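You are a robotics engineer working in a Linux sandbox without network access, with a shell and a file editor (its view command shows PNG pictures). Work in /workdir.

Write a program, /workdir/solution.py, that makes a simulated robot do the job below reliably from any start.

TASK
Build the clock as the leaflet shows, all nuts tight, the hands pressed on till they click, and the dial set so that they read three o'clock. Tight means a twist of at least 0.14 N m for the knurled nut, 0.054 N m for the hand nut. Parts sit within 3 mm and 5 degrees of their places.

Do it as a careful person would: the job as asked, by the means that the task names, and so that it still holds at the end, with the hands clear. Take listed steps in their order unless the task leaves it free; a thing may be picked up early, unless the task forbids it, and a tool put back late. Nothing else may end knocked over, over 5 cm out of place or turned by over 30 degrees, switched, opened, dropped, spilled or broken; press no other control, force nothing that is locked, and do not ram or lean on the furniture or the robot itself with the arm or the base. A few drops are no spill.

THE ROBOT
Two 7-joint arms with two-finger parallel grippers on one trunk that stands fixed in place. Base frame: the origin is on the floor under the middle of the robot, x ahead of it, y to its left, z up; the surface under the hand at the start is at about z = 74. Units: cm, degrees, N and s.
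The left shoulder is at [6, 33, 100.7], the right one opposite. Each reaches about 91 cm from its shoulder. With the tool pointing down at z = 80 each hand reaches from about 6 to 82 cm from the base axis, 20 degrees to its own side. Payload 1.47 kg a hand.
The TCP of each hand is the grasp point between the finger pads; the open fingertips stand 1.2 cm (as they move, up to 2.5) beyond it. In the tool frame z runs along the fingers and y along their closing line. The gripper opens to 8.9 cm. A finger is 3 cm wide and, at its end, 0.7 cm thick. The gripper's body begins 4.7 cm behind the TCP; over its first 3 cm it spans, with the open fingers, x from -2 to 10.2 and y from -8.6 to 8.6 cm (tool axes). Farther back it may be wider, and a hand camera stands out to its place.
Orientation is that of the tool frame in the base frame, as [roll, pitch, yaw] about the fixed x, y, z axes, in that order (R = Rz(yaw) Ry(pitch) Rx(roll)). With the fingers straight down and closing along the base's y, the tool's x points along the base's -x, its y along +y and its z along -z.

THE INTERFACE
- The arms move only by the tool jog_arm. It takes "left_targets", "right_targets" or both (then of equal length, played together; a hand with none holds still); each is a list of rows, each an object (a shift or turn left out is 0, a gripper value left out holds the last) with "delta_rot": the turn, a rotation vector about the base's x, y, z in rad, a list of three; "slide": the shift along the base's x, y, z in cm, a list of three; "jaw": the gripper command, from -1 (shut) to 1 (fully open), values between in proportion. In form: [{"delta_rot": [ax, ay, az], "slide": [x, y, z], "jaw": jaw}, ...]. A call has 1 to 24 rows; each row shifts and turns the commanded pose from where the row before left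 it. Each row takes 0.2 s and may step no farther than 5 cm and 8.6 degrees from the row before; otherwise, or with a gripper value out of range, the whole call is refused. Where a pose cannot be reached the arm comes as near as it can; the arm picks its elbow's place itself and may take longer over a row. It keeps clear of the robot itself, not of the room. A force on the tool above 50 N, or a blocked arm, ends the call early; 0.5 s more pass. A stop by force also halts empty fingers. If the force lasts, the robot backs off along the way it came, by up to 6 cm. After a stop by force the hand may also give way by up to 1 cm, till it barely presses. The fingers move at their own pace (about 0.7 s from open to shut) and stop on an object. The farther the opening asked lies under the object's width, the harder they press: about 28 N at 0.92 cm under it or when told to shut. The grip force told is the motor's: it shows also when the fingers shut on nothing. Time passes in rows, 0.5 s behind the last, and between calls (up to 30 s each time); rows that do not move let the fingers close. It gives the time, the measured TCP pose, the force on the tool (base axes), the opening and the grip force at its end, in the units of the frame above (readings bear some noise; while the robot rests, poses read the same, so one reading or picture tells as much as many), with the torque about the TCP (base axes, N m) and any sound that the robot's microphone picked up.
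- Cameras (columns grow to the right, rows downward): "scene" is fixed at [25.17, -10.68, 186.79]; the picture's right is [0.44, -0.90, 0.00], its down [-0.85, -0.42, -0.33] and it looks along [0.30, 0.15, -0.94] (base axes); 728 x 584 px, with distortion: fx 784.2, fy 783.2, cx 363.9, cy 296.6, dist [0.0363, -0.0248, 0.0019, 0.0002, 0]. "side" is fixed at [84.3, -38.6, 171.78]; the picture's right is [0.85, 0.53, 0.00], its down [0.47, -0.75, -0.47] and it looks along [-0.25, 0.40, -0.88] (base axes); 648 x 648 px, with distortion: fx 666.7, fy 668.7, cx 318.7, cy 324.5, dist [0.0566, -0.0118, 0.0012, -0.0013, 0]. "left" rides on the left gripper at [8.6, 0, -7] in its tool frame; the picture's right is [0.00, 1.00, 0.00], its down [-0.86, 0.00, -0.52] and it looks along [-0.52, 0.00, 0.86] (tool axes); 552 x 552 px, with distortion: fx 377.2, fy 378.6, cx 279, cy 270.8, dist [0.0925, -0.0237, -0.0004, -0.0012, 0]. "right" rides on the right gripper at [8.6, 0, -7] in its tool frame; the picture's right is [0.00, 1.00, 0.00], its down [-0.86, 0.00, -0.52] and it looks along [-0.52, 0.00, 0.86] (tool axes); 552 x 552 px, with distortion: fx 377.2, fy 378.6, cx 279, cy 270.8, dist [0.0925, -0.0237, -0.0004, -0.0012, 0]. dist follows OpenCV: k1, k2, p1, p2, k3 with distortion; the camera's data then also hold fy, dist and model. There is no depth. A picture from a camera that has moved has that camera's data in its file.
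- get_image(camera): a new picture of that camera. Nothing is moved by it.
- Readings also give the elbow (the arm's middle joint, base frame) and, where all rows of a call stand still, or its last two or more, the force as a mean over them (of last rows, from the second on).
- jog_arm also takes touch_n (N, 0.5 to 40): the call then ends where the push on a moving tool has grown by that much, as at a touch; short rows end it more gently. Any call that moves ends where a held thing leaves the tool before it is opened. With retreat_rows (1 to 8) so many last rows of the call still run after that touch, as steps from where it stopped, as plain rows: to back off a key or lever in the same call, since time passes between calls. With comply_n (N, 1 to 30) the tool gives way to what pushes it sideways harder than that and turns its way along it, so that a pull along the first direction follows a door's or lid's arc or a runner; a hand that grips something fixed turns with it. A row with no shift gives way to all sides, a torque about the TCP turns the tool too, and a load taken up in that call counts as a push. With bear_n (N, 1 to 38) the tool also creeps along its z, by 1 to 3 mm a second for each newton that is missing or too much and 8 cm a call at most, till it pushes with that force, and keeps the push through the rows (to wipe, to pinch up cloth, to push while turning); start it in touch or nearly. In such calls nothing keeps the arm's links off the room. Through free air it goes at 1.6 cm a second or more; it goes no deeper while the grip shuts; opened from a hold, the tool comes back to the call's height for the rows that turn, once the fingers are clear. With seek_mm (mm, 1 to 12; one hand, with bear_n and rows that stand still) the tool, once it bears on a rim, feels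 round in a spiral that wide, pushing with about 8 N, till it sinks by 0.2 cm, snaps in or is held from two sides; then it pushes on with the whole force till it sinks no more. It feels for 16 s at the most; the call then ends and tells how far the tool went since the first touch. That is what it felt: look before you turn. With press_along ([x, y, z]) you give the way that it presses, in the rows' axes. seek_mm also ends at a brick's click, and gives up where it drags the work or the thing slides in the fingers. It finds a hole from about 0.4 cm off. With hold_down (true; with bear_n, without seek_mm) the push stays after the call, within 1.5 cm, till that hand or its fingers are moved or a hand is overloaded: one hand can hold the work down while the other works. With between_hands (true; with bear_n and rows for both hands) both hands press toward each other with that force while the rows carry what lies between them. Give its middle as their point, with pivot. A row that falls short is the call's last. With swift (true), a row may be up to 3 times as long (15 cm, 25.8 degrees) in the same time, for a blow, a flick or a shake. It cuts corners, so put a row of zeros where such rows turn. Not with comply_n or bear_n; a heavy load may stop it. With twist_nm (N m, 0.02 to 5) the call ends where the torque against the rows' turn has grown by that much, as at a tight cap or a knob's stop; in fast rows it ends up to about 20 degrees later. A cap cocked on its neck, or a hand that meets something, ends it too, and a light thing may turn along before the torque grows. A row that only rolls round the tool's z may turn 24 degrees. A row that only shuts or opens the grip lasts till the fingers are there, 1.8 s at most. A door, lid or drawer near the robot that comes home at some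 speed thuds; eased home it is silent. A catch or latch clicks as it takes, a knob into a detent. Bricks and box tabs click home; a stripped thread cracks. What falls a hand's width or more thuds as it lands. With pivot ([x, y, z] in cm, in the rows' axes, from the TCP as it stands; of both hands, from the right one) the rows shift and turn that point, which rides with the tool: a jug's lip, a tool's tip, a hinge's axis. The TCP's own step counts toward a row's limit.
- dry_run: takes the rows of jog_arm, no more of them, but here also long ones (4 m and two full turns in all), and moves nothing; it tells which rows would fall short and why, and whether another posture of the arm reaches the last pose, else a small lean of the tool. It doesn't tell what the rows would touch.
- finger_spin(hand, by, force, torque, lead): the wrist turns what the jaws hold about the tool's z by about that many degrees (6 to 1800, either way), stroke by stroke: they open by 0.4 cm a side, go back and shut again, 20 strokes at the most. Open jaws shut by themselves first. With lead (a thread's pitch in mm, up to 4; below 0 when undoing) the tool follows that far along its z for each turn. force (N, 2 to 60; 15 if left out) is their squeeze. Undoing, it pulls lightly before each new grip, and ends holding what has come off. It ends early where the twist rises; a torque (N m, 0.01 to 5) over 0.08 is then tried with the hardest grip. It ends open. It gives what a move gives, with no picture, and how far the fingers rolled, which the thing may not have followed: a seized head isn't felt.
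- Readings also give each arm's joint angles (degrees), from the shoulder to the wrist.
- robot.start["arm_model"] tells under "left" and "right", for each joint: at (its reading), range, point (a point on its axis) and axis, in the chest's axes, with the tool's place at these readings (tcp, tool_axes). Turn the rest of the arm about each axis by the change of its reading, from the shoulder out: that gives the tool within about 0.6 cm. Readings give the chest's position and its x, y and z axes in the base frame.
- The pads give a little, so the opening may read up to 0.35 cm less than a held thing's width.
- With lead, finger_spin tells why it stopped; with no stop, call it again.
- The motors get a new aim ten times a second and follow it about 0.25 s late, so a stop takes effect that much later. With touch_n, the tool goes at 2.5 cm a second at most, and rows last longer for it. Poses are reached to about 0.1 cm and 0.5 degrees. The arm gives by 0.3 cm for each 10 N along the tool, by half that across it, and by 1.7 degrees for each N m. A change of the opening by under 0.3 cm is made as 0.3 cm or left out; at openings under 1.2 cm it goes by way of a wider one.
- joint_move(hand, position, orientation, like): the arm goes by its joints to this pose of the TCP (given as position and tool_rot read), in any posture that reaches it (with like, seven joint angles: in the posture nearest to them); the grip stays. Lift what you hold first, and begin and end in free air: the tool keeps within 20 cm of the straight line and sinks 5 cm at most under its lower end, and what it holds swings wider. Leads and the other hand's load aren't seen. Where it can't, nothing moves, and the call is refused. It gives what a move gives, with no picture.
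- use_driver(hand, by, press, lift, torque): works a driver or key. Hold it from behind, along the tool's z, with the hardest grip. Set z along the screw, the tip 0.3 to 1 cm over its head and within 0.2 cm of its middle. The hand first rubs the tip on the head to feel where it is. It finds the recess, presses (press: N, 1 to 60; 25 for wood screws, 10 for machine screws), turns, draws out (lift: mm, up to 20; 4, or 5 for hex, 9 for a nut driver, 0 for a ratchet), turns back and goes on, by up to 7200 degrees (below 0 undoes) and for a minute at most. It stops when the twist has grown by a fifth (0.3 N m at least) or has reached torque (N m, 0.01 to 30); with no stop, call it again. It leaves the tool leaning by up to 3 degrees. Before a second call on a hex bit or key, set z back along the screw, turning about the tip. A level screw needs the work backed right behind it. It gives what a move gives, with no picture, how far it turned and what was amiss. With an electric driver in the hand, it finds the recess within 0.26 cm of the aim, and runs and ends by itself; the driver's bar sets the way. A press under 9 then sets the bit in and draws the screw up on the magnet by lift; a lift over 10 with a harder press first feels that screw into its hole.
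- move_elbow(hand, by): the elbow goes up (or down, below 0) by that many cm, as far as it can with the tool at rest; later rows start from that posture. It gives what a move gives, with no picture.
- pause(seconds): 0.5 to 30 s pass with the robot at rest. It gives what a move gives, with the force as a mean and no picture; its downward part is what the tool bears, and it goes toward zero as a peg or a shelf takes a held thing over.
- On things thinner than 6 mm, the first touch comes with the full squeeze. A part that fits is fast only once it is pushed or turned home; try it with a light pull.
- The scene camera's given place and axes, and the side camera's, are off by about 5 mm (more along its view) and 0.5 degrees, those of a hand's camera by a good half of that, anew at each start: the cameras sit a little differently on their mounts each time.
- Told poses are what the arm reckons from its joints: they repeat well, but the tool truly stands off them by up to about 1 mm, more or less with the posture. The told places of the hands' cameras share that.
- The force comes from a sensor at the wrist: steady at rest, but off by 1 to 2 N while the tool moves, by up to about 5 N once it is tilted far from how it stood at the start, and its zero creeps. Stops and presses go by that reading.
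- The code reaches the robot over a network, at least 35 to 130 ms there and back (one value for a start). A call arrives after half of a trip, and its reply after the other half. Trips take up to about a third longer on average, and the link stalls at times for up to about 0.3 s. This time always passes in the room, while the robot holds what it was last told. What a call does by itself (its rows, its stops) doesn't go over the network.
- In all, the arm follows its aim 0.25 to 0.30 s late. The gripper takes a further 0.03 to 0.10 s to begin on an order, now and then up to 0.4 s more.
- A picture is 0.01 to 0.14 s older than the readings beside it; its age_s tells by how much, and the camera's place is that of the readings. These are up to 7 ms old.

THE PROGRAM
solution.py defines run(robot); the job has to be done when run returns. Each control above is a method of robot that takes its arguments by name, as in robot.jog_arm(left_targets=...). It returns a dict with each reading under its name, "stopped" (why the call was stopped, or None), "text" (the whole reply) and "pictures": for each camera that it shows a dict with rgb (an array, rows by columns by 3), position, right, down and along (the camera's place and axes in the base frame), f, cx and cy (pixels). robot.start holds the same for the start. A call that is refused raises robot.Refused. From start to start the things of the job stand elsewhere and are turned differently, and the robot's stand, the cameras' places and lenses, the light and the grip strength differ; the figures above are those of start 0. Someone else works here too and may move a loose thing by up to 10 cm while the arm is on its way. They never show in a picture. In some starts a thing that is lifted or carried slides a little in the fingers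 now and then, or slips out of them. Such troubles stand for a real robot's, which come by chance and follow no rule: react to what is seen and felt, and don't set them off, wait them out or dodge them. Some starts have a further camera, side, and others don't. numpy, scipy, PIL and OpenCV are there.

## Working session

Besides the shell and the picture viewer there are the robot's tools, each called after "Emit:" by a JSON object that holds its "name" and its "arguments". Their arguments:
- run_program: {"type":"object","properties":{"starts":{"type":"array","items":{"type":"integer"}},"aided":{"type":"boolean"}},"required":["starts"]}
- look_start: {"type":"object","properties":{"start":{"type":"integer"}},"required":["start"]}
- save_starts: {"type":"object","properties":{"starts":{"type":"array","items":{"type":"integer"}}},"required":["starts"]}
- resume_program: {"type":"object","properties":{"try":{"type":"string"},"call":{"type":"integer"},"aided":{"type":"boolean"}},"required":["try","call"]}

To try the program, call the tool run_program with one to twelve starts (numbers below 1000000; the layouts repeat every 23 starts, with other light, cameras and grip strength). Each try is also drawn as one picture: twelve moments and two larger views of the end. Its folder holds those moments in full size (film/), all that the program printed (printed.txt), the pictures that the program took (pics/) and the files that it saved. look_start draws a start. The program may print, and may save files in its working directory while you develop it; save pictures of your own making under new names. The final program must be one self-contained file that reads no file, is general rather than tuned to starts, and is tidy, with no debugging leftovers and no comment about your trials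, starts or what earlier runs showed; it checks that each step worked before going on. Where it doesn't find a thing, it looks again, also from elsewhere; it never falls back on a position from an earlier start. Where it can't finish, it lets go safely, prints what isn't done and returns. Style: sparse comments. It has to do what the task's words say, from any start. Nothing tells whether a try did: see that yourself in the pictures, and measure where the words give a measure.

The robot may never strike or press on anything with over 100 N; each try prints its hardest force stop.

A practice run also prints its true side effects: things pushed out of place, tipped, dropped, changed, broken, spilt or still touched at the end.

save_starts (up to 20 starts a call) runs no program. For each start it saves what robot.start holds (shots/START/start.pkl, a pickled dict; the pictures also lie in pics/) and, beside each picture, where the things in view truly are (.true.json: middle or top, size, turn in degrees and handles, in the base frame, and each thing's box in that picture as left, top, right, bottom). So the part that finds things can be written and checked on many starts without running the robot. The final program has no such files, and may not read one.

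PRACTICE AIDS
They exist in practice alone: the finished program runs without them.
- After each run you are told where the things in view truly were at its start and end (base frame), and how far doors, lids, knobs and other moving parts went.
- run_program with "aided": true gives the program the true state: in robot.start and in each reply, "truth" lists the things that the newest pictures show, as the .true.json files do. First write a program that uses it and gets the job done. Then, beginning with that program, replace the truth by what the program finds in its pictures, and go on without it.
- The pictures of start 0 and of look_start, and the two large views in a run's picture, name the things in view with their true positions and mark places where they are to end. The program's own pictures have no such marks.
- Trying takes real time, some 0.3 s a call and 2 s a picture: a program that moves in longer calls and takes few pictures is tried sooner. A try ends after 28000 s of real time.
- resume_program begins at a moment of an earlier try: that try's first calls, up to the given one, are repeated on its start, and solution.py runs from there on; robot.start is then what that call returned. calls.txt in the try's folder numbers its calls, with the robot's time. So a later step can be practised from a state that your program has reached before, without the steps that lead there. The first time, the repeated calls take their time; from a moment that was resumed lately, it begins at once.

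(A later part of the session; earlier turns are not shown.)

```bash
cd /workdir; cat dev/src/a_base.py dev/src/b_shapes.py
```

```text
"""Builds the clock kit: finds each part with the hand cameras, fits it, and checks it.

Units are cm, degrees and N. Poses are 4x4 matrices; a part's origin is the middle of its foot.
"""
from copy import copy
from dataclasses import dataclass
from functools import cached_property
from itertools import islice

import cv2
import numpy as np
from scipy.optimize import linear_sum_assignment
from scipy.spatial import ConvexHull, cKDTree
from scipy.spatial.transform import Rotation

TABLE = 74.0
X, Y, Z = np.eye(3)


# ---------------------------------------------------------------- poses

def frame(position=(0, 0, 0), rotation=None):
    pose = np.eye(4)
    pose[:3, 3] = position
    if rotation is not None:
        pose[:3, :3] = rotation
    return pose


def shift(x=0.0, y=0.0, z=0.0):
    return frame((x, y, z))


def turn(axis, degrees):
    x, y, z = axis
    cross = np.array([[0, -z, y], [z, 0, -x], [-y, x, 0]])
    angle = np.radians(degrees)
    return frame(rotation=np.eye(3) + np.sin(angle) * cross + (1 - np.cos(angle)) * cross @ cross)


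def inverse(pose):
    return frame(-pose[:3, 3] @ pose[:3, :3], pose[:3, :3].T)


def apply(pose, points):
    return np.asarray(points, float) @ pose[:3, :3].T + pose[:3, 3]


def heading(pose):
    return np.degrees(np.arctan2(pose[1, 0] - pose[0, 1], pose[0, 0] + pose[1, 1]))


def tilt(pose):
    return np.degrees(np.arccos(np.clip(pose[2, 2], -1, 1)))


def wrap(degrees, period=360):
    return (degrees + period / 2) % period - period / 2


def apart(a, b):
    return float(np.linalg.norm(a[:3, 3] - b[:3, 3]))


def rotation_between(a, b):
    return Rotation.from_matrix(b[:3, :3] @ a[:3, :3].T).as_rotvec()


def aimed(yaw, pitch=0.0):
    """The tool pointing down with its camera toward yaw; pitch lifts the camera's side."""
    return turn(Z, yaw) @ turn(Y, -pitch) @ turn(X, 180)


def grid(xs, ys):
    return np.stack(np.meshgrid(xs, ys, indexing="ij"), -1).reshape(-1, 2)


def at_height(points, z):
    return np.c_[points, np.full(len(points), z)]


def span(low, high, step):
    return np.linspace(low, high, max(2, int(np.ceil((high - low) / step)) + 1))


# ---------------------------------------------------------------- shapes

GREEN, STEEL, WOOD, BRASS, MAHOGANY, COPPER, BLUE, DARK = range(8)


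class Shape:
    """Edge samples by which a thing is recognised, and surface points that the hand must miss.

    An edge shows when just one of its two faces is turned to the camera. It is judged by the
    change of material across it and, with the share given as shading, by its direction.
    """

    def __init__(self, colour, middle, radius, period=0, grain=0.2):
        self.colour, self.middle, self.radius = colour, np.array(middle, float), radius
        self.period, self.grain, self.reversible = period, grain, False
        self.edges = np.zeros((0, 15), np.float32)
        self.cloud = np.zeros((0, 3))

    @cached_property
    def hull(self):
        return self.cloud[ConvexHull(self.cloud).vertices]

    @cached_property
    def attitudes(self):
        """The ways in which the thing can lie on a flat top, other than upright."""
        ups = -ConvexHull(self.cloud).equations[:, :3]
        if not self.period:
            ups = np.c_[np.hypot(ups[:, 0], ups[:, 1]), np.zeros(len(ups)), ups[:, 2]]
        steady = []
        for up in ups[(np.abs(ups[:, 2]) if self.reversible else ups[:, 2]) < 0.97]:
            if any(up @ other > np.cos(np.radians(25)) for other in steady):
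                continue
            heights = (self.cloud - self.middle) @ up
            support = (self.cloud - self.middle - np.outer(heights, up))[heights < heights.min() + 0.04]
            outward = spokes(24) @ Rotation.align_vectors([Z], [up])[0].as_matrix()
            if np.ptp(support, axis=0).max() > 0.8 and (support @ outward.T).max(0).min() > -0.2:
                steady.append(up)
        return [frame(rotation=Rotation.align_vectors([Z], [up])[0].as_matrix()) for up in steady]

    @cached_property
    def few_edges(self):
        """For a rough search: every other sample, but all those of round walls."""
        wall = self.edges[:, 5] != 0
        rest = self.edges[~wall][::2].copy()
        rest[:, 13] *= 2
        return np.vstack([self.edges[wall], rest])

    def edge(self, points, tangent, face, other, colour, weight, shading=0.5):
        columns = [np.broadcast_to(c, points.shape) for c in (points, tangent, face, other)]
        extra = np.tile([colour, weight / len(points), shading], (len(points), 1))
        self.edges = np.vstack([self.edges, np.hstack(columns + [extra])]).astype(np.float32)

    def border(self, points, tangent, face, colour, weight, shading=0.5, sideways=False):
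        """The edge of a flat face; with sideways, also as it shows when the face is seen edge on."""
        self.edge(points, tangent, Z * face, 0, colour, weight, shading)
        if sideways:
            side = np.cross(tangent, Z * face)
            self.edge(points, tangent, Z * face, 0.55 * side + 0.83 * Z * face, colour, weight, shading)

    def rim(self, radius, z, colour, weight=1.0, at=(0, 0), face=1, inner=False, count=20, **manner):
        out = spokes(count)
        tangent = np.cross(Z, out) * face * (-1 if inner else 1)
        self.border(out * radius + [*at, z], tangent, face, colour, weight, **manner)

    def outline(self, corners, z, colour, weight=1.0, step=0.5, face=1, closed=True, **manner):
        corners = at_height(corners, z)
        sides = list(zip(corners, np.roll(corners, -1, 0)))[:None if closed else -1]
        total = sum(np.linalg.norm(b - a) for a, b in sides)
        for a, b in sides:
            length = np.linalg.norm(b - a)
            count = max(1, round(length / step))
            along = (np.arange(count)[:, None] + 0.5) / count
            self.border(a + along * (b - a), (b - a) / length * face, face, colour, weight * length / total, **manner)

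    def wall(self, radius, heights, colour, weight=1.0, at=(0, 0), count=14):
        for z in heights:
            self.edge(spokes(count) * radius + [*at, z], -Z, spokes(count, 0.5), spokes(count, -0.5),
                      colour, weight * count / 2 / len(heights))

    def horizon(self, profile, colour, weight=1.0, count=20):
        """The line on a polished dome below which it mirrors the table."""
        out = spokes(count)
        normals = [(out * rise - Z * run) / np.hypot(run, rise) for run, rise in np.diff(profile, axis=0)]
        mirrors = [2 * normal[:, 2:] * normal - 0.8 * Z for normal in normals]
        for (radius, z), above, below in zip(profile[1:], mirrors[1:], mirrors):
            self.edge(out * radius + Z * z, np.cross(Z, out), above, below, colour, weight)

    def tube(self, radius, bottom, top, at=(0, 0), inner=0.0):
        rings = [(radius, z) for z in span(bottom, top, 0.4)]
        rings += [(r, top) for r in np.arange(inner, radius - 0.2, 0.45)]
        self.cloud = np.vstack([self.cloud] + [spokes(int(r * 18) + 1) * r + [*at, z] for r, z in rings])

    def slab(self, xs, ys, top, step=0.4, pose=np.eye(4)):
        points = grid(span(*xs, step), span(*ys, step))
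        self.cloud = np.vstack([self.cloud, apply(pose, at_height(points, top))])


def spokes(count, phase=0.0):
    angle = (np.arange(count) + phase) * 2 * np.pi / count
    return np.c_[np.cos(angle), np.sin(angle), np.zeros(count)]


def rectangle(x, y):
    return [(-x, -y), (x, -y), (x, y), (-x, y)]


def mirrored(side):
    return [(x, -y) for x, y in side] + [(x, y) for x, y in side[::-1] if y]


def add_hub(shape, above, below, pinion=0.615):
    shape.rim(0.615, 4.2, STEEL, 0.8, count=12, sideways=True)
    shape.rim(0.27, 4.2, DARK, 0.8, count=8)
    shape.wall(0.615, span(above + 0.3, 3.9, 0.7), STEEL, 0.8 if below else 0.3)
    shape.rim(pinion, 0.03, STEEL, 0.6, face=-1, count=12, sideways=True)
    shape.rim(0.27, 0, DARK, 0.5, face=-1, count=8)
    if below:
        shape.wall(pinion, span(0.3, below - 0.6, 0.7), STEEL, 0.45 * (below - 0.6))
    shape.tube(0.6, 0, 4.2)


def wheel(colour, top, inner, outer):
    shape = Shape(colour, (0, 0, top), outer + 0.08)
    add_hub(shape, top, top - 0.3, pinion=0.82)
    for z, face in ((top, 1), (top - 0.3, -1)):
        shape.rim(outer, z, colour, 1.2, face=face, count=24, shading=0.2, sideways=True)
        shape.rim(inner, z, colour, 0.8, face=face, inner=True)
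    shape.tube(outer - 0.08, top - 0.3, top)
    return shape


def barrel():
    shape = Shape(BRASS, (0, 0, 1.4), 2.85)
    add_hub(shape, 1.4, 0)
    shape.rim(2.17, 1.4, BRASS, 1.0, count=24, shading=1)
    shape.rim(2.79, 0.58, BRASS, 2.0, count=28, shading=0.2, sideways=True)
    shape.rim(2.79, 0.28, BRASS, 2.0, face=-1, count=28, shading=0.2, sideways=True)
    shape.tube(2.72, 0.28, 0.6, inner=2.2)
    shape.tube(2.15, 0.6, 1.4)
    return shape


def anchor():
    shape = Shape(BLUE, (0, -0.15, 2.3), 2.6, period=360)
    add_hub(shape, 2.95, 2.65)
    for side in (-1, 1):
        arm = turn(Z, -90 + side * 53.6)
        corners = apply(arm, [(x, y, 0) for x, y in mirrored([(0.8, 0.25), (2.32, 0.25), (2.57, 0)])])
        shape.outline(corners[:, :2], 2.95, BLUE, 0.9, 0.35, closed=False, sideways=True)
        shape.outline(corners[:, :2], 2.65, BLUE, 0.9, 0.35, face=-1, closed=False, sideways=True)
        for z in (2.65, 2.95):
            shape.slab((0.6, 2.5), (-0.25, 0.25), z, pose=arm)
    shape.rim(0.79, 2.95, BLUE, 0.4, count=12, sideways=True)
    shape.rim(0.79, 2.65, BLUE, 0.4, face=-1, count=12, sideways=True)
    shape.tube(0.79, 2.65, 2.95, inner=0.79)
    return shape


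def knob(colour, radius, height, hole, period=0):
    shape = Shape(colour, (0, 0, height / 2), radius, period)
    for z, face in ((height, 1), (0, -1)):
        shape.rim(radius, z, colour, 1.2, face=face, count=16, sideways=True)
        shape.rim(hole, z, DARK, 0.8, face=face, count=8)
    shape.wall(radius, (0.3 * height, 0.7 * height), colour, 0.3)
    shape.tube(radius, 0, height)
    shape.reversible = not period
    return shape


def pointer(side, yaw):
    shape = knob(BLUE, 0.72, 1.0, 0.27, period=360)
    corners = apply(turn(Z, yaw), [(x, y, 0) for x, y in mirrored(side)])[:, :2]
    for z, face in ((0.2, 1), (0, -1)):
        shape.outline(corners, z, BLUE, 2.5, 0.35, face=face, closed=False, sideways=True)
        shape.slab((0.7, side[-1][0]), (-0.2, 0.2), z, pose=turn(Z, yaw))
    shape.radius = side[-1][0]
    return shape


def bell():
    shape = Shape(STEEL, (0, 0, 1.0), 2.35)
    angles = np.radians(np.linspace(0, 80, 10))
    shape.horizon(np.c_[np.cos(angles), np.sin(angles)] ** 0.7 * (2.45, 1.82), STEEL, 1.5)
    shape.rim(0.33, 1.8, DARK, 1.0, count=12)
    shape.rim(2.3, 0, STEEL, 1.0, face=-1)
    for radius, bottom, top in ((2.35, 0, 0.6), (1.9, 0.6, 1.2), (1.3, 1.2, 1.8)):
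        shape.tube(radius, bottom, top, inner=max(0.0, 2 * radius - 2.6))
    return shape


PEGS = [(4.55, 1.2), (-4.55, -1.2)]
PILLARS = [(7.81, -1.5), (-7.81, -1.5)]
BELL_PILLAR = (-8.81, 4.51)
CENTRE_PIN = (0, -1.5)
PINS = {"barrel": (-3.51, -1.5), "centre wheel": CENTRE_PIN, "copper wheel": (2.2, -3.5),
        "escape wheel": (4.7, -2.41), "anchor": (4.7, 0.51)}


def plate():
    shape = Shape(BRASS, (0, 0, 0.4), 9.6, period=180, grain=0.4)
    shape.outline(rectangle(9.2, 2.69), 0.4, BRASS, 3.0, 0.7)
    shape.rim(0.7, 1.7, BRASS, 0.4, count=12)
    shape.rim(0.32, 1.7, DARK, 0.5, count=8)
    for x, _ in PILLARS:
        shape.rim(0.36, 0.4, BRASS, 0.25, at=(x, 0), inner=True, count=8)
    for peg in PEGS:
        shape.rim(0.44, 1.2, BRASS, 0.2, at=peg, count=8, shading=1)
        shape.tube(0.44, 0.4, 1.7, at=peg)
    shape.slab((-9.2, 9.2), (-2.7, 2.7), 0.4)
    shape.slab((-9.2, 9.2), (-2.7, 2.7), 0, step=20)
    shape.tube(0.7, 0.4, 1.7)
    return shape


def ring():
    shape = Shape(STEEL, (0, 0, 0.3), 5.85, period=360, grain=0.4)
    shape.rim(5.82, 0.3, STEEL, 1.5, count=48)
    shape.rim(3.58, 0.3, STEEL, 1.0, inner=True, count=32)
    for peg in PEGS:
        shape.rim(0.24, 0.3, DARK, 0.35, at=peg, count=8)
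    shape.tube(5.85, 0, 0.3, inner=3.6)
    return shape


def posts():
    """What stands on the plinth; its outline alone does not tell one end from the other."""
    shape = Shape(BRASS, (0, 0, 2.45), 14.2, period=360, grain=0.7)
    for at, shoulder in ((PILLARS[0], 6.8), (PILLARS[1], 6.8), (BELL_PILLAR, 6.1)):
        shape.rim(0.7, shoulder, BRASS, 0.2, at, count=10)
        shape.wall(0.54, (3.8, 4.6, 5.4), BRASS, 0.15, at)
        shape.wall(0.29, (shoulder + 0.7, shoulder + 1.2), STEEL, 0.15, at)
        shape.tube(0.7, 2.5, shoulder, at)
        shape.tube(0.3, shoulder, shoulder + 1.6, at)
    for at in PINS.values():
        shape.tube(0.24, 2.5, 11.5 if at == CENTRE_PIN else 6.6, at)
    return shape


def plinth():
    shape = posts()
    shape.outline(rectangle(9.965, 6.069), 2.45, BRASS, 4.0, 0.6)
    shape.slab((-12, 12), (-7.5, 7.5), 2.45, step=0.6)
    shape.slab((-12, 12), (-7.5, 7.5), 0, step=3)
    return shape


def board():
    shape = Shape(WOOD, (0, 0, 1.0), 13.5, period=180, grain=0.7)
    shape.outline(rectangle(11, 7.8), 1.0, WOOD, 1.0, 0.8)
    shape.slab((-11, 11), (-7.8, 7.8), 1.0, step=0.5)
    shape.slab((-11, 11), (-7.8, 7.8), 0, step=3)
    for peg in grid((-7, 0, 7), (-4, 4)):
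        shape.tube(0.2, 1.0, 2.4, peg)
    return shape


SHAPES = {
    "plinth": plinth(), "board": board(), "front plate": plate(), "chapter ring": ring(),
    "barrel": barrel(), "centre wheel": wheel(BRASS, 1.95, 1.75, 2.28),
    "copper wheel": wheel(COPPER, 2.4, 1.46, 1.96), "escape wheel": wheel(STEEL, 2.92, 1.16, 1.66),
    "anchor": anchor(), "bell": bell(),
    "minute hand": pointer([(0.7, 0.23), (4.9, 0.12), (5.4, 0)], 90),
    "hour hand": pointer([(0.7, 0.18), (2.25, 0.18), (2.66, 0.56), (3.8, 0)], 0),
    "knurled nut": knob(BRASS, 1.09, 1.2, 0.32), "hand nut": knob(STEEL, 0.85, 1.08, 0.27),
}


# ---------------------------------------------------------------- the gripper

OPEN = 8.89


def tip(opening):
    """How far the fingertips stand beyond the TCP."""
    return np.sqrt(5.5 ** 2 - (opening / 2 - 0.9) ** 2) - 3.03


def finger_boxes(opening):
    """Corners (low, high) in the tool frame."""
    end, face = tip(opening), opening / 2
    one = np.array([[(-1.58, face, end - 3.9), (1.58, face + 0.71, end)],
                    [(-0.9, face + 0.7, end - 3.9), (0.9, face + 1.35, end - 0.9)],
                    [(-1.9, face + 0.3, end - 5.2), (1.9, face + 2.4, end - 3.2)],
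                    [(-1.9, face + 0.2, -4.7), (1.9, max(5.2, face + 4.1), end - 4.6)]])
    other = one.copy()
    other[:, :, 1] = -one[:, ::-1, 1]
    return np.vstack([one, other])


BODY_BOXES = np.array([[(-2.2, -5.5, -7.7), (2.2, 5.5, -4.7)],
                       [(2.0, -2.3, -10.5), (10.6, 2.3, -4.7)],
                       [(-5.2, -5.5, -14.0), (4.5, 5.5, -7.7)],
                       [(-5.5, -5.5, -27.0), (5.5, 5.5, -14.0)]])
PALM_BOX = np.array([[(-2.2, -5.5, -6.0), (2.4, 5.5, -4.1)]])


def corners_of(boxes):
    picks = np.array([[i >> 2, i >> 1 & 1, i & 1] for i in range(8)])
    return boxes[:, picks, np.arange(3)]


def open_fingers():
    """The outline that the open fingers show to the hand's own camera."""
    shape = Shape(DARK, (0, 0, 0), 5.0)
    face = OPEN / 2
    lines = [((1.585, face + 0.704, -0.2), (1.585, face + 0.704, 0.77), 12),
             ((1.435, face + 0.6, 1.12), (1.435, face + 0.3, 1.12), 4),
             ((1.1, face, 1.051), (-1.1, face, 1.051), 14),
             ((-1.451, face, 0.65), (-1.451, face, -2.15), 20)]
    for side in (1, -1):
        for a, b, count in lines:
            points = np.linspace(a, b, count) * [1, side, 1]
            along = (points[-1] - points[0]) / np.linalg.norm(points[-1] - points[0])
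            shape.edge(points, along * side, -Z, 0, DARK, count)
    return shape
```

```bash
cd /workdir; cat dev/src/c_vision.py
```

```text
# ---------------------------------------------------------------- pictures

# Each material's run of (log R/G, log B/G), counted from the colour of the table's green top.
CHROMA = {GREEN: [(-0.1, -0.05), (0.07, 0.07)], STEEL: [(0.17, 0.28), (0.3, 0.06)],
          WOOD: [(0.35, -0.02), (0.45, -0.12)], BRASS: [(0.38, -0.38), (0.5, -0.58), (0.8, -0.9)],
          MAHOGANY: [(0.4, 0.16), (0.66, -0.06)], COPPER: [(0.6, -0.2), (0.9, -0.38)],
          BLUE: [(-0.02, 0.48), (-0.15, 0.95)]}
CAMERA = frame((8.63, 0, -7.01)) @ turn(Y, -31.13) @ turn(Z, 90)


def colour_table():
    cells = grid(np.arange(256), np.arange(256)) / 80 - 1.6
    runs = [np.vstack([np.linspace(a, b, 12) for a, b in zip(run, run[1:])]) for run in CHROMA.values()]
    gaps = np.stack([np.min([np.sum((cells - c) ** 2, 1) for c in run], 0) for run in runs], -1)
    likeness = np.exp(-(gaps - gaps.min(1, keepdims=True)) / (2 * 0.085 ** 2))
    return (255 * likeness / likeness.sum(1, keepdims=True)).astype(np.uint8).reshape(256, 256, -1)


COLOURS = colour_table()


def table_colour(pictures):
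    logs = np.log(np.vstack([p["rgb"][:330:5, ::5].reshape(-1, 3) for p in pictures]) + 8.0)
    chroma = logs[:, ::2] - logs[:, 1:2]
    green = chroma[(chroma[:, 0] < -0.03) & (chroma[:, 1] < 0)]
    return np.median(green, 0) if len(green) else np.zeros(2)


def slopes(image):
    image = cv2.GaussianBlur(image, (0, 0), 0.7)
    return cv2.Sobel(image, cv2.CV_32F, 1, 0) / 8, cv2.Sobel(image, cv2.CV_32F, 0, 1) / 8


def packed(*layers):
    return np.clip(np.dstack(layers) * 127 + 128.5, 1, 255).astype(np.uint8)


def told_camera(picture):
    left, _, right = np.linalg.svd(np.array([picture[k] for k in ("right", "down", "along")], float).T)
    return frame(picture["position"], left @ right)


class View:
    """An undistorted hand camera picture with its material and edge maps at several scales."""

    def __init__(self, picture, mount, green, opening, side=None):
        self.lens = np.array([[picture["f"], 0, picture["cx"]],
                              [0, picture.get("fy", picture["f"]), picture["cy"]], [0, 0, 1]], float)
        self.size = picture["rgb"].shape[1::-1]
        where = cv2.initUndistortRectifyMap(self.lens, np.array(picture.get("dist", np.zeros(5)), float),
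                                            None, self.lens, self.size, cv2.CV_32FC1)
        self.rgb = cv2.remap(np.ascontiguousarray(picture["rgb"]), *where, cv2.INTER_CUBIC,
                             borderMode=cv2.BORDER_REPLICATE)
        self.tool = told_camera(picture) @ inverse(CAMERA)
        self.pose = self.tool @ mount
        self.matrix = self.lens @ inverse(self.pose)[:3]
        self.green, self.side, self.levels = green, side, {}
        self.clear = np.zeros(self.rgb.shape[:2], np.uint8)
        self.clear[3:-3, 3:-3] = 255
        self.clear[(np.min(where, 0) < 2) | (where[0] > self.size[0] - 3) | (where[1] > self.size[1] - 3)] = 0
        if opening is not None:
            self.clear = self.without(apply(self.tool, corners_of(np.vstack([finger_boxes(opening), PALM_BOX])))).clear

    def pixels(self, points):
        image = np.asarray(points) @ self.matrix[:, :3].T + self.matrix[:, 3]
        return image[..., :2] / np.maximum(image[..., 2:], 0.5)

    def without(self, clouds):
        """The same picture with the outlines of these clouds left out."""
        hidden = np.zeros_like(self.clear)
        for cloud in clouds:
            cv2.fillConvexPoly(hidden, cv2.convexHull(np.clip(self.pixels(cloud), -3000, 3000).astype(np.int32)), 255)
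        part = copy(self)
        part.clear, part.levels = self.clear & ~cv2.dilate(hidden, np.ones((5, 5), np.uint8)), {}
        return part

    def window(self, point, radius):
        """The part of the picture round a point, or None if that is out of sight."""
        outline = self.pixels(point + spokes(12) @ self.pose[:3, :3].T * radius)
        low = np.clip(outline.min(0) - 12, 0, self.size).astype(int)
        high = np.clip(outline.max(0) + 12, 0, self.size).astype(int)
        if (high - low).min() < 32:
            return None
        part = copy(self)
        part.rgb, part.clear = (image[low[1]:high[1], low[0]:high[0]] for image in (self.rgb, self.clear))
        part.matrix = self.matrix - np.outer([*low, 0], self.matrix[2])
        part.size, part.levels = tuple(high - low), {}
        return part

    def scale_at(self, point):
        return self.lens[0, 0] / np.linalg.norm(self.pose[:3, 3] - point)

    def level_for(self, point, grain):
        return int(np.clip(round(np.log2(grain * self.scale_at(point))), 0, 4))

    def materials(self, level):
        logs = np.log(cv2.GaussianBlur(self.rgb.astype(np.float32), (0, 0), 0.6) + 8)
        cell = np.clip((logs[..., ::2] - logs[..., 1:2] - self.green + 1.6) * 80 + 0.5, 0, 255).astype(np.uint8)
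        shares = COLOURS[cell[..., 0], cell[..., 1]]
        glare = np.clip((self.rgb[..., 1] - 205.0) * 10, 0, 255).astype(np.uint8)
        for metal in (STEEL, BRASS, COPPER):
            shares[..., metal] = np.maximum(shares[..., metal], glare)
        for _ in range(level):
            shares = cv2.pyrDown(shares)
        return shares

    def maps(self, level):
        """Edge directions with the clear mask, and the stacked slopes of all materials."""
        if level not in self.levels:
            image, clear = self.rgb.astype(np.float32), self.clear
            for _ in range(level):
                image, clear = cv2.pyrDown(image), cv2.pyrDown(clear)
            dx, dy = slopes(np.sqrt(image + 4))
            xx, yy, xy = (dx * dx).sum(2), (dy * dy).sum(2), (dx * dy).sum(2)
            energy = 0.5 * (xx + yy) + cv2.GaussianBlur(xx + yy, (0, 0), 2.0) + 0.12
            edges = packed((xx - yy) / energy, 2 * xy / energy, (clear > 160) * 1.0)
            shares = self.materials(level)
            layers = [packed(*slopes(shares[..., i] * np.float32(3.2 / 255))) for i in range(DARK)]
            dx, dy = slopes(np.log(image.max(2) + 8) * -4.5)
            length = np.maximum(1, 0.6 + 0.4 * np.hypot(dx, dy) * 1.6)
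            self.levels[level] = edges, np.vstack(layers + [packed(dx / length, dy / length)]), shares
        return self.levels[level]

    def indices(self, points, level):
        last = (np.array(self.size) - 1) // 2 ** level
        return np.clip(np.round(self.pixels(points) / 2 ** level), 0, last).astype(int).T

    def shares_at(self, points, level):
        """The materials that show at these points, and whether each point is in sight."""
        edges, _, shares = self.maps(level)
        u, v = self.indices(points, level)
        return shares[v, u] / 255, edges[v, u, 2] > 128

    def colours_at(self, points):
        u, v = self.indices(points, 0)
        return self.rgb[v, u][self.clear[v, u] > 0]


def agreement(shape, poses, views, grain, rough=False):
    """How well the shape's edges lie on like edges of the pictures: about 0 to 1 for each pose."""
    samples = shape.few_edges if rough else shape.edges
    faces, others = samples[:, 6:9].T, samples[:, 9:12].T
    middles = poses[:, :3, :3] @ shape.middle + poses[:, :3, 3]
    total, weight = np.zeros((2, len(poses)))
    for view in views:
        half = np.array(view.size) / 2
        seen = np.flatnonzero((np.abs(view.pixels(middles) - half) < half + 25 * shape.radius - 20).all(1))
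        if not len(seen):
            continue
        level = view.level_for(middles[seen].mean(0), grain)
        edges, atlas, _ = view.maps(level)
        for part in np.array_split(seen, len(seen) * len(samples) // 60000 + 1):
            eye = np.einsum("ni,nij->nj", view.pose[:3, 3] - poses[part, :3, 3], poses[part, :3, :3])
            front = eye.astype(np.float32) @ faces > (faces * samples[:, :3].T).sum(0)
            shows = front ^ (eye.astype(np.float32) @ others > (others * samples[:, :3].T).sum(0))
            used = shows.any(0)
            if not used.any():
                continue
            rows, front, shows = samples[used].T, front[:, used], shows[:, used]
            camera = (view.matrix @ poses[part]).astype(np.float32)
            image, along = camera[:, :, :3] @ rows[:3] + camera[:, :, 3:], camera[:, :, :3] @ rows[3:6]
            depth = np.maximum(image[:, 2], 0.5)
            u, v = image[:, 0] / depth, image[:, 1] / depth
            du, dv = along[:, 0] - u * along[:, 2], along[:, 1] - v * along[:, 2]
            length = np.hypot(du, dv) + 1e-3
            du, dv, u, v = du / length, dv / length, u / 2 ** level, v / 2 ** level
            edge = cv2.remap(edges, u, v, cv2.INTER_LINEAR, borderValue=(128, 128, 128)) - np.float32(128)
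            slope = cv2.remap(atlas, u, v + rows[12] * len(edges), cv2.INTER_LINEAR) - np.float32(128)
            across = edge[..., 0] * (dv * dv - du * du) - edge[..., 1] * 2 * du * dv
            inward = (slope[..., 0] * dv - slope[..., 1] * du) * np.where(front, np.float32(1), np.float32(-1))
            count = shows * (edge[..., 2] > 100) * rows[13] * np.minimum(1, length / view.lens[0, 0])
            total[part] += (count * (inward + rows[14] * (across - inward))).sum(1) / 127
            weight[part] += count.sum(1)
    return total / (weight + 0.25)


def fit(shape, pose, views, spread, grains, axes=None, top=None, trust=0.003, rounds=8, count=64):
    """Climbs to the best pose nearby by repeated sampling, from coarse to fine.

    spread tells how far the pose may be off along and about the axes (cm, degrees); 0 holds
    that freedom. With top, the shape's lowest point stays at that height.
    """
    axes = frame(apply(pose, shape.middle)) if axes is None else axes
    spread = np.array(spread, float)
    free = np.flatnonzero(spread)

    def poses_for(draws):
        steps = np.zeros((len(draws), 6))
        steps[:, free] = draws * spread[free]
        moves = np.tile(np.eye(4), (len(steps), 1, 1))
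        moves[:, :3, :3] = Rotation.from_rotvec(np.radians(steps[:, 3:])).as_matrix()
        moves[:, :3, 3] = steps[:, :3]
        poses = axes @ moves @ (inverse(axes) @ pose)
        if top is not None:
            poses[:, 2, 3] = top - (poses[:, 2, :3] @ shape.hull.T).min(1)
        return poses

    rng = np.random.default_rng(0)
    mean, cover = np.zeros(len(free)), np.eye(len(free))
    unit = np.repeat([1, 57 / max(shape.radius, 1.0)], 3)[free] / spread[free]
    for grain in grains:
        cover = cover + np.diag(np.minimum(0.5, 0.7 * grain * unit) ** 2)
        for _ in range(rounds):
            draws = mean + rng.standard_normal((count, len(free))) @ np.linalg.cholesky(cover).T
            draws[0] = mean
            scores = agreement(shape, poses_for(draws), views, grain) - trust * (draws ** 2).sum(1)
            best = draws[np.argsort(-scores)[:count // 7]]
            cover = 0.3 * cover + 0.7 * (best - mean).T @ (best - mean) / len(best) + 1e-8 * np.eye(len(free))
            mean = best.mean(0)
    poses = poses_for(mean[None])
    return poses[0], float(agreement(shape, poses, views, grains[-1])[0])


def slide_between(shape, in_hand, before, after):
    """How far a held part has sunk in the fingers between two pictures, and how alike it looks in them."""
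    samples = shape.edges[shape.edges[:, 8] >= 0]
    eye = apply(inverse(before.tool @ in_hand), before.pose[:3, 3]) - samples[:, :3]
    samples = samples[((eye * samples[:, 6:9]).sum(1) > 0) ^ ((eye * samples[:, 9:12]).sum(1) > 0)]
    points, weights = apply(in_hand, samples[:, :3]), np.where(samples[:, 12] == DARK, 3, 1) * samples[:, 13]
    around = grid(np.arange(-3, 4), np.arange(-3, 4))

    def pattern(view, sunk):
        where = view.pixels(apply(view.tool, points) - sunk * Z)[:, None] + around
        edges = cv2.remap(view.maps(0)[0], where.astype(np.float32), None, cv2.INTER_LINEAR) / 127 - 1.008
        return edges[..., :2] * (edges[..., 2:] > 0.8) * np.sqrt(weights)[:, None, None]

    reference, slides = pattern(before, 0), np.arange(-0.2, 1.2, 0.025)
    likeness = [np.sum(reference * now) / np.sqrt(np.sum(reference ** 2) * np.sum(now ** 2) + 1e-6)
                for now in (pattern(after, sunk) for sunk in slides)]
    return float(slides[np.argmax(likeness)]), float(max(likeness))


def camera_mount(pictures, green):
    """Where the camera truly sits on its hand, from the outline of the open fingers."""
    blend = dict(pictures[0], rgb=np.mean([p["rgb"] for p in pictures], 0).astype(np.uint8))
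    view = View(blend, CAMERA, green, None)
    shape, axes = open_fingers(), view.tool @ CAMERA
    tool = fit(shape, view.tool, [view], (0.3, 0.3, 0.6, 0, 0, 0), (0.5, 0.25, 0.12), axes, rounds=9, count=128)[0]
    axes = tool @ frame(rotation=CAMERA[:3, :3])
    tool, score = fit(shape, tool, [view], (0.1, 0.1, 0.1, 0.3, 0.3, 0.4), (0.06, 0.03), axes,
                      trust=0.001, rounds=20, count=128)
    return inverse(tool) @ view.pose, score
```

```bash
cd /workdir; cat dev/src/d_find.py
```

```text
# ---------------------------------------------------------------- finding things

BOARD_TOP, REST_TOP = TABLE + 1.0, TABLE + 1.4
LARGE = ("plinth", "board", "front plate", "chapter ring")
HUBS = ("barrel", "centre wheel", "copper wheel", "escape wheel", "anchor")
HANDS = ("hour hand", "minute hand")
LIKELY = 0.22
CELL_XS, CELL_YS = np.arange(26.0, 100), np.arange(-66.0, 70)
CELLS = grid(CELL_XS, CELL_YS)


@dataclass(eq=False)
class Thing:
    kind: str
    pose: np.ndarray
    score: float = 1.0
    astray: bool = False    # lying on the clock, at whatever height

    @property
    def shape(self):
        return SHAPES[self.kind]

    @property
    def middle(self):
        return apply(self.pose, self.shape.middle)

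    def credit(self):
        """The score, less for an attitude in which things seldom lie."""
        return self.score - np.interp(tilt(self.pose), (20, 90, 150), (0, 0.02, 0.1))

    def cloud(self):
        return apply(self.pose, self.shape.cloud)

    def pieces(self):
        """The cloud in convex pieces."""
        if self.kind == "plinth":
            return [self.cloud()[self.shape.cloud[:, 2] < 2.5]]
        if self.kind != "chapter ring":
            return [self.cloud()]
        bearings = np.degrees(np.arctan2(self.shape.cloud[:, 1], self.shape.cloud[:, 0]))
        return [self.cloud()[np.abs(wrap(bearings - middle)) < 18] for middle in range(0, 360, 30)]

    def resembles(self, other):
        return (self.kind == other.kind and np.linalg.norm(self.middle - other.middle) < 1.5
                and abs(tilt(self.pose) - tilt(other.pose)) < 30)

    def covers(self, cells, margin=0.0):
        """Which table cells lie under the thing's outline."""
        hull = ConvexHull(self.cloud()[:, :2]).equations
        return (cells @ hull[:, :2].T + hull[:, 2]).max(1) < margin


def cell_index(points):
    cells = np.round(points[..., :2] - CELLS[0]).astype(int)
    return tuple(np.moveaxis(np.clip(cells, 0, (len(CELL_XS) - 1, len(CELL_YS) - 1)), -1, 0))


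def height_map(cloud):
    heights = np.full((len(CELL_XS), len(CELL_YS)), TABLE, np.float32)
    np.maximum.at(heights, cell_index(cloud), cloud[:, 2])
    return heights


def at_rest(shape, pose):
    """The pose tipped about the shape's middle till it can lie like that on a flat top; None if that is far."""
    lean = tilt(pose)
    rest = min([0] + [tilt(attitude) for attitude in shape.attitudes], key=lambda rest: abs(rest - lean))
    if abs(rest - lean) > (10 if rest else 20):
        return None
    hinge = np.cross(Z, pose[:3, 2])
    middle = frame(apply(pose, shape.middle))
    return middle @ turn(hinge / (np.linalg.norm(hinge) + 1e-12), rest - lean) @ inverse(middle) @ pose


def laid(shape, attitude, yaws):
    """Poses at these yaws with the shape's middle over the origin and its lowest point at height 0."""
    x, y, _ = apply(attitude, shape.middle)
    rest = shift(-x, -y, -apply(attitude, shape.cloud)[:, 2].min()) @ attitude
    return np.array([turn(Z, yaw) @ rest for yaw in yaws])


def material_share(views, points, colour, grain):
    total, count = np.zeros(len(points)), np.zeros(len(points))
    for view in views:
        shares, seen = view.shares_at(points, view.level_for(points.mean(0), grain))
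        total += shares[:, colour] * seen
        count += seen
    return total / np.maximum(count, 1)


def best_yaw(shape, pose, views, yaws, grain):
    poses = np.array([pose @ turn(Z, yaw) for yaw in yaws])
    return poses[agreement(shape, poses, views, grain).argmax()]


def dial_yaw(pose, views):
    """Turns the ring's pose till the holes match and its y axis points at the red twelve."""
    shape = SHAPES["chapter ring"]
    pose = best_yaw(shape, pose, windows(shape, pose, views), np.arange(0, 180, 1.0), 0.12)
    numeral = np.pad(grid(span(-0.5, 0.5, 0.1), span(4.1, 4.9, 0.1)), ((0, 0), (0, 1)), constant_values=0.3)

    def redness(candidate):
        colours = np.log(np.vstack([view.colours_at(apply(candidate, numeral)) for view in views]) + 8.0)
        return np.mean(colours[:, 0] - colours[:, 1]) if len(colours) else -np.inf

    return max((pose, pose @ turn(Z, 180)), key=redness)


def windows(shape, pose, views, margin=1.0):
    """The thing's surroundings in the pictures of the one hand that sees it best: two hands disagree a little."""
    radius = np.linalg.norm(shape.cloud - shape.middle, axis=1).max() + margin
    parts = [part for view in views if (part := view.window(apply(pose, shape.middle), radius))]
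    sides = [[part for part in parts if part.side == side] for side in ("left", "right")]
    return max(sides, key=lambda side: sum(np.count_nonzero(part.clear) for part in side))


def grains_for(kind, pose, views, slack):
    scale = max(view.scale_at(pose[:3, 3]) for view in views)
    finest = max(0.1 if kind in HUBS[:4] else 0.05, 0.75 / scale)
    coarsest = max(2 * finest, SHAPES[kind].grain * min(1.0, 1.5 * slack))
    return [grain for grain in (0.7, 0.4, 0.2, 0.1, 0.05) if finest <= grain <= coarsest]


def tops_under(kind, point, large):
    """The heights on which a thing at this place may be resting."""
    tops = [TABLE, REST_TOP] if kind in LARGE[2:] else [TABLE]
    for thing in large:
        if thing.kind == "board" and kind not in LARGE[:2]:
            margin = max(1.0, SHAPES[kind].radius)
            if thing.covers(point[None, :2], -margin)[0]:
                return [BOARD_TOP]
            if thing.covers(point[None, :2], 0.7)[0]:
                tops.append(BOARD_TOP)
    return tops


def settle(kind, pose, views, tops, slack=1.0):
    """The best fit near a rough pose, resting on one of the tops (None: at any height); lying flat if that fits."""
    shape = SHAPES[kind]
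    views = windows(shape, pose, views)
    if not views:
        return Thing(kind, pose, 0.0)
    grains, reach = grains_for(kind, pose, views, slack), 1.5 * shape.grain * slack
    spin = np.degrees(reach / shape.radius) if shape.period else 0
    leaning, level, benefit = [], [], 0.07 if kind in ("bell", *HANDS) else 0.02 + 0.04 / shape.radius
    for top in tops:
        rise = 2 * reach if top is None else 0
        if kind not in LARGE[:2]:
            axes = frame(apply(pose, shape.middle), pose[:3, :3])
            along = reach * np.hypot(pose[0, :3], pose[1, :3]).round(1) + rise * np.abs(pose[2, :3])
            spread = (*along, 9 * slack, 9 * slack, spin if tilt(pose) < 30 or not spin else 15 * slack)
            leaning.append(Thing(kind, *fit(shape, pose, views, spread, grains, axes, top, 0.002)))
        if (rest := at_rest(shape, pose if tilt(pose) < 20 else leaning[-1].pose)) is not None:
            spread = (reach, reach, rise, 0, 0, spin if tilt(pose) < 20 else 4)
            level.append(Thing(kind, *fit(shape, rest, views, spread, grains, top=top)))
    return max(level + leaning, key=lambda thing: thing.score + benefit * (thing in level))


def flipped(shape, pose):
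    """The pose end for end, with the wheel where it was."""
    return pose @ shift(z=shape.middle[2] - 0.15) @ turn(Y, 180) @ shift(z=0.15 - shape.middle[2])


def likeliest(things, views):
    """The best of several fits at one spot; a fit that leaves some of its colour uncovered counts for less."""
    if len(things) == 1:
        return things[0]
    views = windows(things[0].shape, things[0].pose, views, 1.5)

    def uncovered(thing):
        outside, total = 0.0, 1.0
        for view in views:
            covered = np.zeros_like(view.clear)
            covered[tuple(view.indices(thing.cloud(), 0)[::-1])] = 1
            covered = cv2.dilate(covered, np.ones([int(0.6 * view.scale_at(thing.middle)) | 1] * 2))
            colour = (view.maps(0)[2][..., thing.shape.colour] > 128) & (view.clear > 0)
            outside, total = outside + np.count_nonzero(colour > covered), total + np.count_nonzero(colour)
        return outside / total

    return max(things, key=lambda thing: thing.credit() - 0.45 * uncovered(thing))


def identify(kind, pose, views, tops):
    """Fits a rough pose, trying the turns that a rough search may have confused."""
    shape = SHAPES[kind]
    if kind == "plinth":
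        pose = settle(kind, settle(kind, pose, views, tops).pose, views, tops, 0.2).pose
        ends = [fit(posts(), pose @ turn(Z, yaw), windows(shape, pose, views), (0.1, 0.1, 0.1, 0, 0, 0.4), (0.2, 0.1))
                for yaw in (0, 180)]
        return settle(kind, max(ends, key=lambda end: end[1])[0], views, tops, 0.2)
    if kind == "chapter ring":
        return settle(kind, dial_yaw(settle(kind, pose, views, tops).pose, views), views, tops, 0.3)
    views = windows(shape, pose, views, 2.0)
    poses = [pose, flipped(shape, pose)] if tilt(pose) > 30 and kind in HUBS else [pose]
    if shape.period and kind not in LARGE:
        sectors = np.split(np.arange(0, 360, 3), 4 if tilt(pose) > 30 else 1)
        poses = [best_yaw(shape, p, views, yaws, shape.grain) for p in poses for yaws in sectors]
    return likeliest([settle(kind, p, views, tops) for p in poses], views)


def search(kind, views, large, cells=CELLS, toppled=False, keep=3, heights=None):
    """The likeliest poses of a kind of thing over these cells, best first.

    It rests beside or on the large things, or else at about the given heights.
    """
    shape = SHAPES[kind]
    if toppled:
        attitudes = np.vstack([laid(shape, a, range(0, 360, 18)) for a in shape.attitudes])
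    else:
        step = 360 if kind == "chapter ring" else 130 * shape.grain / shape.radius if kind in LARGE else 15
        attitudes = laid(shape, np.eye(4), np.arange(0, shape.period or 1, step))
    lift = np.mean(attitudes[:, 2, :3] @ shape.middle + attitudes[:, 2, 3])
    radius = {"chapter ring": 4.7, "plinth": 5, "board": 6, "front plate": 1.8}.get(kind)
    probes = np.vstack([spokes(6) * (radius or 0.7), spokes(6, 0.5) * (radius or 0.8 * shape.radius)])
    feet = footholds(kind, large, cells) if heights is None else np.c_[cells, heights]
    if len(feet):
        share = material_share(views, (feet[:, None] + probes + lift * Z).reshape(-1, 3), shape.colour, 0.5)
        feet = feet[share.reshape(-1, 2, 6).mean(2).max(1) > (0.5 if kind in LARGE else 0.08)]
    if not len(feet):
        return []
    count = round(0.65 / shape.grain)
    within = (np.arange(count) + 0.5) / count - 0.5
    feet = (feet[:, None] + np.c_[grid(within, within), np.zeros(count ** 2)]).reshape(-1, 3)
    scores = np.zeros((len(feet), len(attitudes)))
    for part in np.array_split(np.arange(len(feet)), scores.size // 20000 + 1):
        poses = np.repeat(attitudes[None], len(part), 0)
        poses[:, :, :3, 3] += feet[part, None]
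        scores[part] = agreement(shape, poses.reshape(-1, 4, 4), views, shape.grain, True).reshape(len(part), -1)
    found, peaks = [], scores.max(1)
    while len(found) < keep and peaks.max() > max(0.1, 0.4 * scores.max()):
        near = (np.linalg.norm(feet - feet[peaks.argmax()], axis=1) < 1.3 + 0.2 * shape.radius) & (peaks > 0)
        peaks[near], local, fits = 0, scores[near], []
        tops = tops_under(kind, feet[near][local.max(1).argmax()], large) if heights is None else [None]
        for _ in range(4 if toppled else 1):
            foot, attitude = np.unravel_index(local.argmax(), local.shape)
            fits.append(identify(kind, frame(feet[near][foot]) @ attitudes[attitude], views, tops))
            local[:, attitudes[:, :3, 2] @ attitudes[attitude, :3, 2] > 0.9] = 0
        found.append(likeliest(fits, views))
    return sorted(found, key=Thing.credit, reverse=True)


def footholds(kind, large, cells):
    """Where a kind of thing may rest: on the table or the board, but not under another large thing."""
    for thing in large:
        if thing.kind not in ("board", kind):
            cells = cells[~thing.covers(cells, -0.7)]
    heights = np.full(len(cells), TABLE + 0.7 if kind in LARGE[2:] else TABLE)
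    for thing in large:
        if thing.kind == "board" != kind:
            heights[thing.covers(cells)] = BOARD_TOP
    return np.c_[cells, heights]


def assign(kinds, candidates):
    """One candidate for each kind, no two at one spot, with the best sum of scores."""
    spots = []
    for thing in sorted(candidates, key=Thing.credit, reverse=True):
        near = [spot for spot in spots if np.linalg.norm((spot[0].middle - thing.middle)[:2])
                < (1.4 if max(tilt(thing.pose), tilt(spot[0].pose)) < 30 else 2.4)]
        if near:
            near[0].append(thing)
        else:
            spots.append([thing])
    best = [[next((t for t in spot if t.kind == kind), None) for spot in spots] for kind in kinds]
    gains = np.array([[max(0, t.credit() - LIKELY) ** 2 if t else 0 for t in row] for row in best])
    pairs = zip(*linear_sum_assignment(gains.reshape(len(kinds), len(spots)), maximize=True))
    return [best[row][column] for row, column in pairs if gains[row, column] > 0]


def hemmed_in(thing, views):
    """How much of a blue part's surroundings is not seen to be bare: the edge of a box can look like a blade."""
    if thing.shape.colour != BLUE:
        return 0.0
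    around = thing.middle[:2] + grid(*[np.arange(-7, 7, 0.4)] * 2)
    gaps = cKDTree(thing.cloud()[:, :2]).query(around)[0]
    halo = at_height(around[(gaps > 0.6) & (gaps < 1.4)], thing.middle[2])
    return max(0.0, 0.75 - sum(material_share(views, halo, colour, 0.2).mean() for colour in (GREEN, WOOD)))


def take_stock(kinds, views, clock, doubts):
    """The board and those of the listed parts that the pictures show beside the clock.

    doubts are things that did not stand a closer look; the same kind at the same place counts for less.
    """
    def finds(kind, *where, **how):
        things = search(kind, views, large, *where, **how)
        for thing in things:
            thing.score -= 0.12 * sum(thing.resembles(doubt) for doubt in doubts) + hemmed_in(thing, views)
        return sorted(things, key=Thing.credit, reverse=True)

    large = clock[:1]
    for kind in LARGE[1:]:
        if kind == "board" or kind in kinds:
            large += [thing for thing in finds(kind, keep=2)[:1] if thing.score > 0.3]
    # Small parts lie on the board or among bare cells; what looks like one on a box, on print or on the clock does not.
    ground = Ground(views, large + clock[1:])
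    level = ground.bare | np.any([thing.covers(CELLS) for thing in large], 0)
    cells = CELLS[(ground.heights < 5) & (cv2.blur(level.reshape(len(CELL_XS), -1) * 1.0, (9, 9)).ravel() > 0.4)]
    views = [view.without(piece for thing in clock for piece in thing.pieces()) for view in views]
    small = [kind for kind in kinds if kind not in LARGE]
    candidates = [thing for kind in dict.fromkeys(small) for thing in finds(kind, cells, keep=3 + small.count(kind))]
    sure = [thing for thing in assign(small, candidates)
            if thing.score > (0.55 if thing.kind in HANDS else 0.42) and tilt(thing.pose) < 25]
    # The others are looked for in all attitudes, with the sure ones blanked out.
    for thing in sure:
        small.remove(thing.kind)
        cells = cells[cKDTree(thing.cloud()[:, :2]).query(cells)[0] > 0.7]
    views = [view.without(thing.cloud() for thing in sure) for view in views]
    candidates = [thing for kind in dict.fromkeys(small) for toppled in (False, True)
                  for thing in finds(kind, cells, toppled, keep=2 + small.count(kind))]
    return large[1:] + sure + assign(small, candidates)


def search_astray(kind, views, clock, doubts):
    """A part of this kind that lies somewhere on the clock, or None."""
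    heights = cv2.morphologyEx(height_map(np.vstack([thing.cloud() for thing in clock])), cv2.MORPH_OPEN, np.ones((3, 3)))
    if kind in LARGE:
        heights = cv2.dilate(heights, np.ones((9, 9)))
    cells = CELLS[clock[0].covers(CELLS, 1.0)]
    found = [thing for toppled in (False, True)[:1 + (kind not in LARGE)]
             for thing in search(kind, views, [], cells, toppled, 5, heights[cell_index(cells)])
             if not any(thing.resembles(other) for other in clock + doubts)]
    best = max(found, key=Thing.credit, default=None)
    return Thing(kind, best.pose, best.score, True) if best and best.credit() > 0.3 else None


def fit_clock(pose, fitted, view, load=None):
    """The plinth's pose near a known one, from those edges of it and of the parts on it that are in sight."""
    shape = Shape(BRASS, SHAPES["plinth"].middle, SHAPES["plinth"].radius)
    if load:
        view = view.without(apply(view.tool, piece) for piece in load.pieces())
    uncovered = view
    for thing in fitted[::-1] + [Thing("plinth", np.eye(4))]:
        if thing.kind in LARGE + ("knurled nut",):
            edges = thing.shape.edges.copy()
            edges[:, :12] = (edges[:, :12].reshape(-1, 3) @ thing.pose[:3, :3].T).reshape(-1, 12)
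            edges[:, :3] += thing.pose[:3, 3]
            edges[:, 13] *= 1 if thing.kind in LARGE else 0.3
            u, v = view.indices(apply(pose, edges[:, :3]), 0)
            shape.edges = np.vstack([shape.edges, edges[uncovered.clear[v, u] > 0]])
        uncovered = uncovered.without(apply(pose, piece) for piece in thing.pieces())
    start = shift(z=TABLE - pose[2, 3]) @ pose
    if not len(shape.edges):
        return Thing("plinth", start, 0.0)
    return Thing("plinth", *fit(shape, start, [view], (0.2, 0.2, 0.06, 0, 0, 1.0), (0.2, 0.1, 0.05), trust=0.006))


class Ground:
    """Which table cells are bare, and how high it stands on those that no known thing explains."""

    def __init__(self, views, things):
        cells = grid(*(np.arange(axis[0], axis[-1] + 1, 0.5) for axis in (CELL_XS, CELL_YS)))
        floor = np.c_[cells, np.full(len(cells), TABLE + 0.3)]
        known = np.vstack([thing.cloud() for thing in things] + [np.zeros((0, 3))])
        sighted, bare, strange, blue = np.zeros((4, len(cells)), bool)
        for view in views:
            shares, seen = view.shares_at(floor, 1)
            explained = np.zeros(view.rgb.shape[:2], np.uint8)
            explained[tuple(view.indices(known, 0)[::-1])] = 1
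            explained = cv2.dilate(explained, np.ones((11, 11), np.uint8))
            sighted |= seen
            bare |= seen & (shares[:, GREEN] > 0.5)
            strange |= seen & (explained[tuple(view.indices(floor, 0)[::-1])] == 0)
            blue |= seen & (shares[:, BLUE] > 0.5)
        size = 2 * len(CELL_XS), 2 * len(CELL_YS)
        taken = cv2.morphologyEx((strange & ~bare).reshape(size).astype(np.uint8), cv2.MORPH_OPEN, np.ones((2, 2)))
        # Blue patches are taken to be a box that goes on out of sight, other bulky ones a leaning card.
        box = cv2.morphologyEx(taken * blue.reshape(size), cv2.MORPH_OPEN, np.ones((6, 6)))
        for _ in range(12):
            box = cv2.dilate(box, np.ones((3, 3))) * ~bare.reshape(size) * (taken | ~sighted.reshape(size))
        taken |= box
        bulky = cv2.morphologyEx(taken, cv2.MORPH_OPEN, np.ones((15, 15))) | box
        run = np.zeros(size)
        for row in range(1, len(run)):
            run[row] = (run[row - 1] + 0.5) * bulky[row]
        heights = np.where(box, 11, np.clip(1.8 * run, REST_TOP - TABLE, 27)) * taken
        self.heights, self.bare = heights[::2, ::2].ravel(), bare.reshape(size)[::2, ::2].ravel()
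        low = (taken > bulky).ravel()
        tops = np.c_[CELLS, TABLE + self.heights][bulky[::2, ::2].ravel() > 0]
        posts = tops[(tops[:, :2] % 2 == 0).all(1)]
        sides = [posts[posts[:, 2] > z] * (X + Y) + z * Z for z in TABLE + np.arange(2, 26, 3)]
        self.low, self.bulky = at_height(cells[low], REST_TOP), np.vstack([tops, *sides])
```

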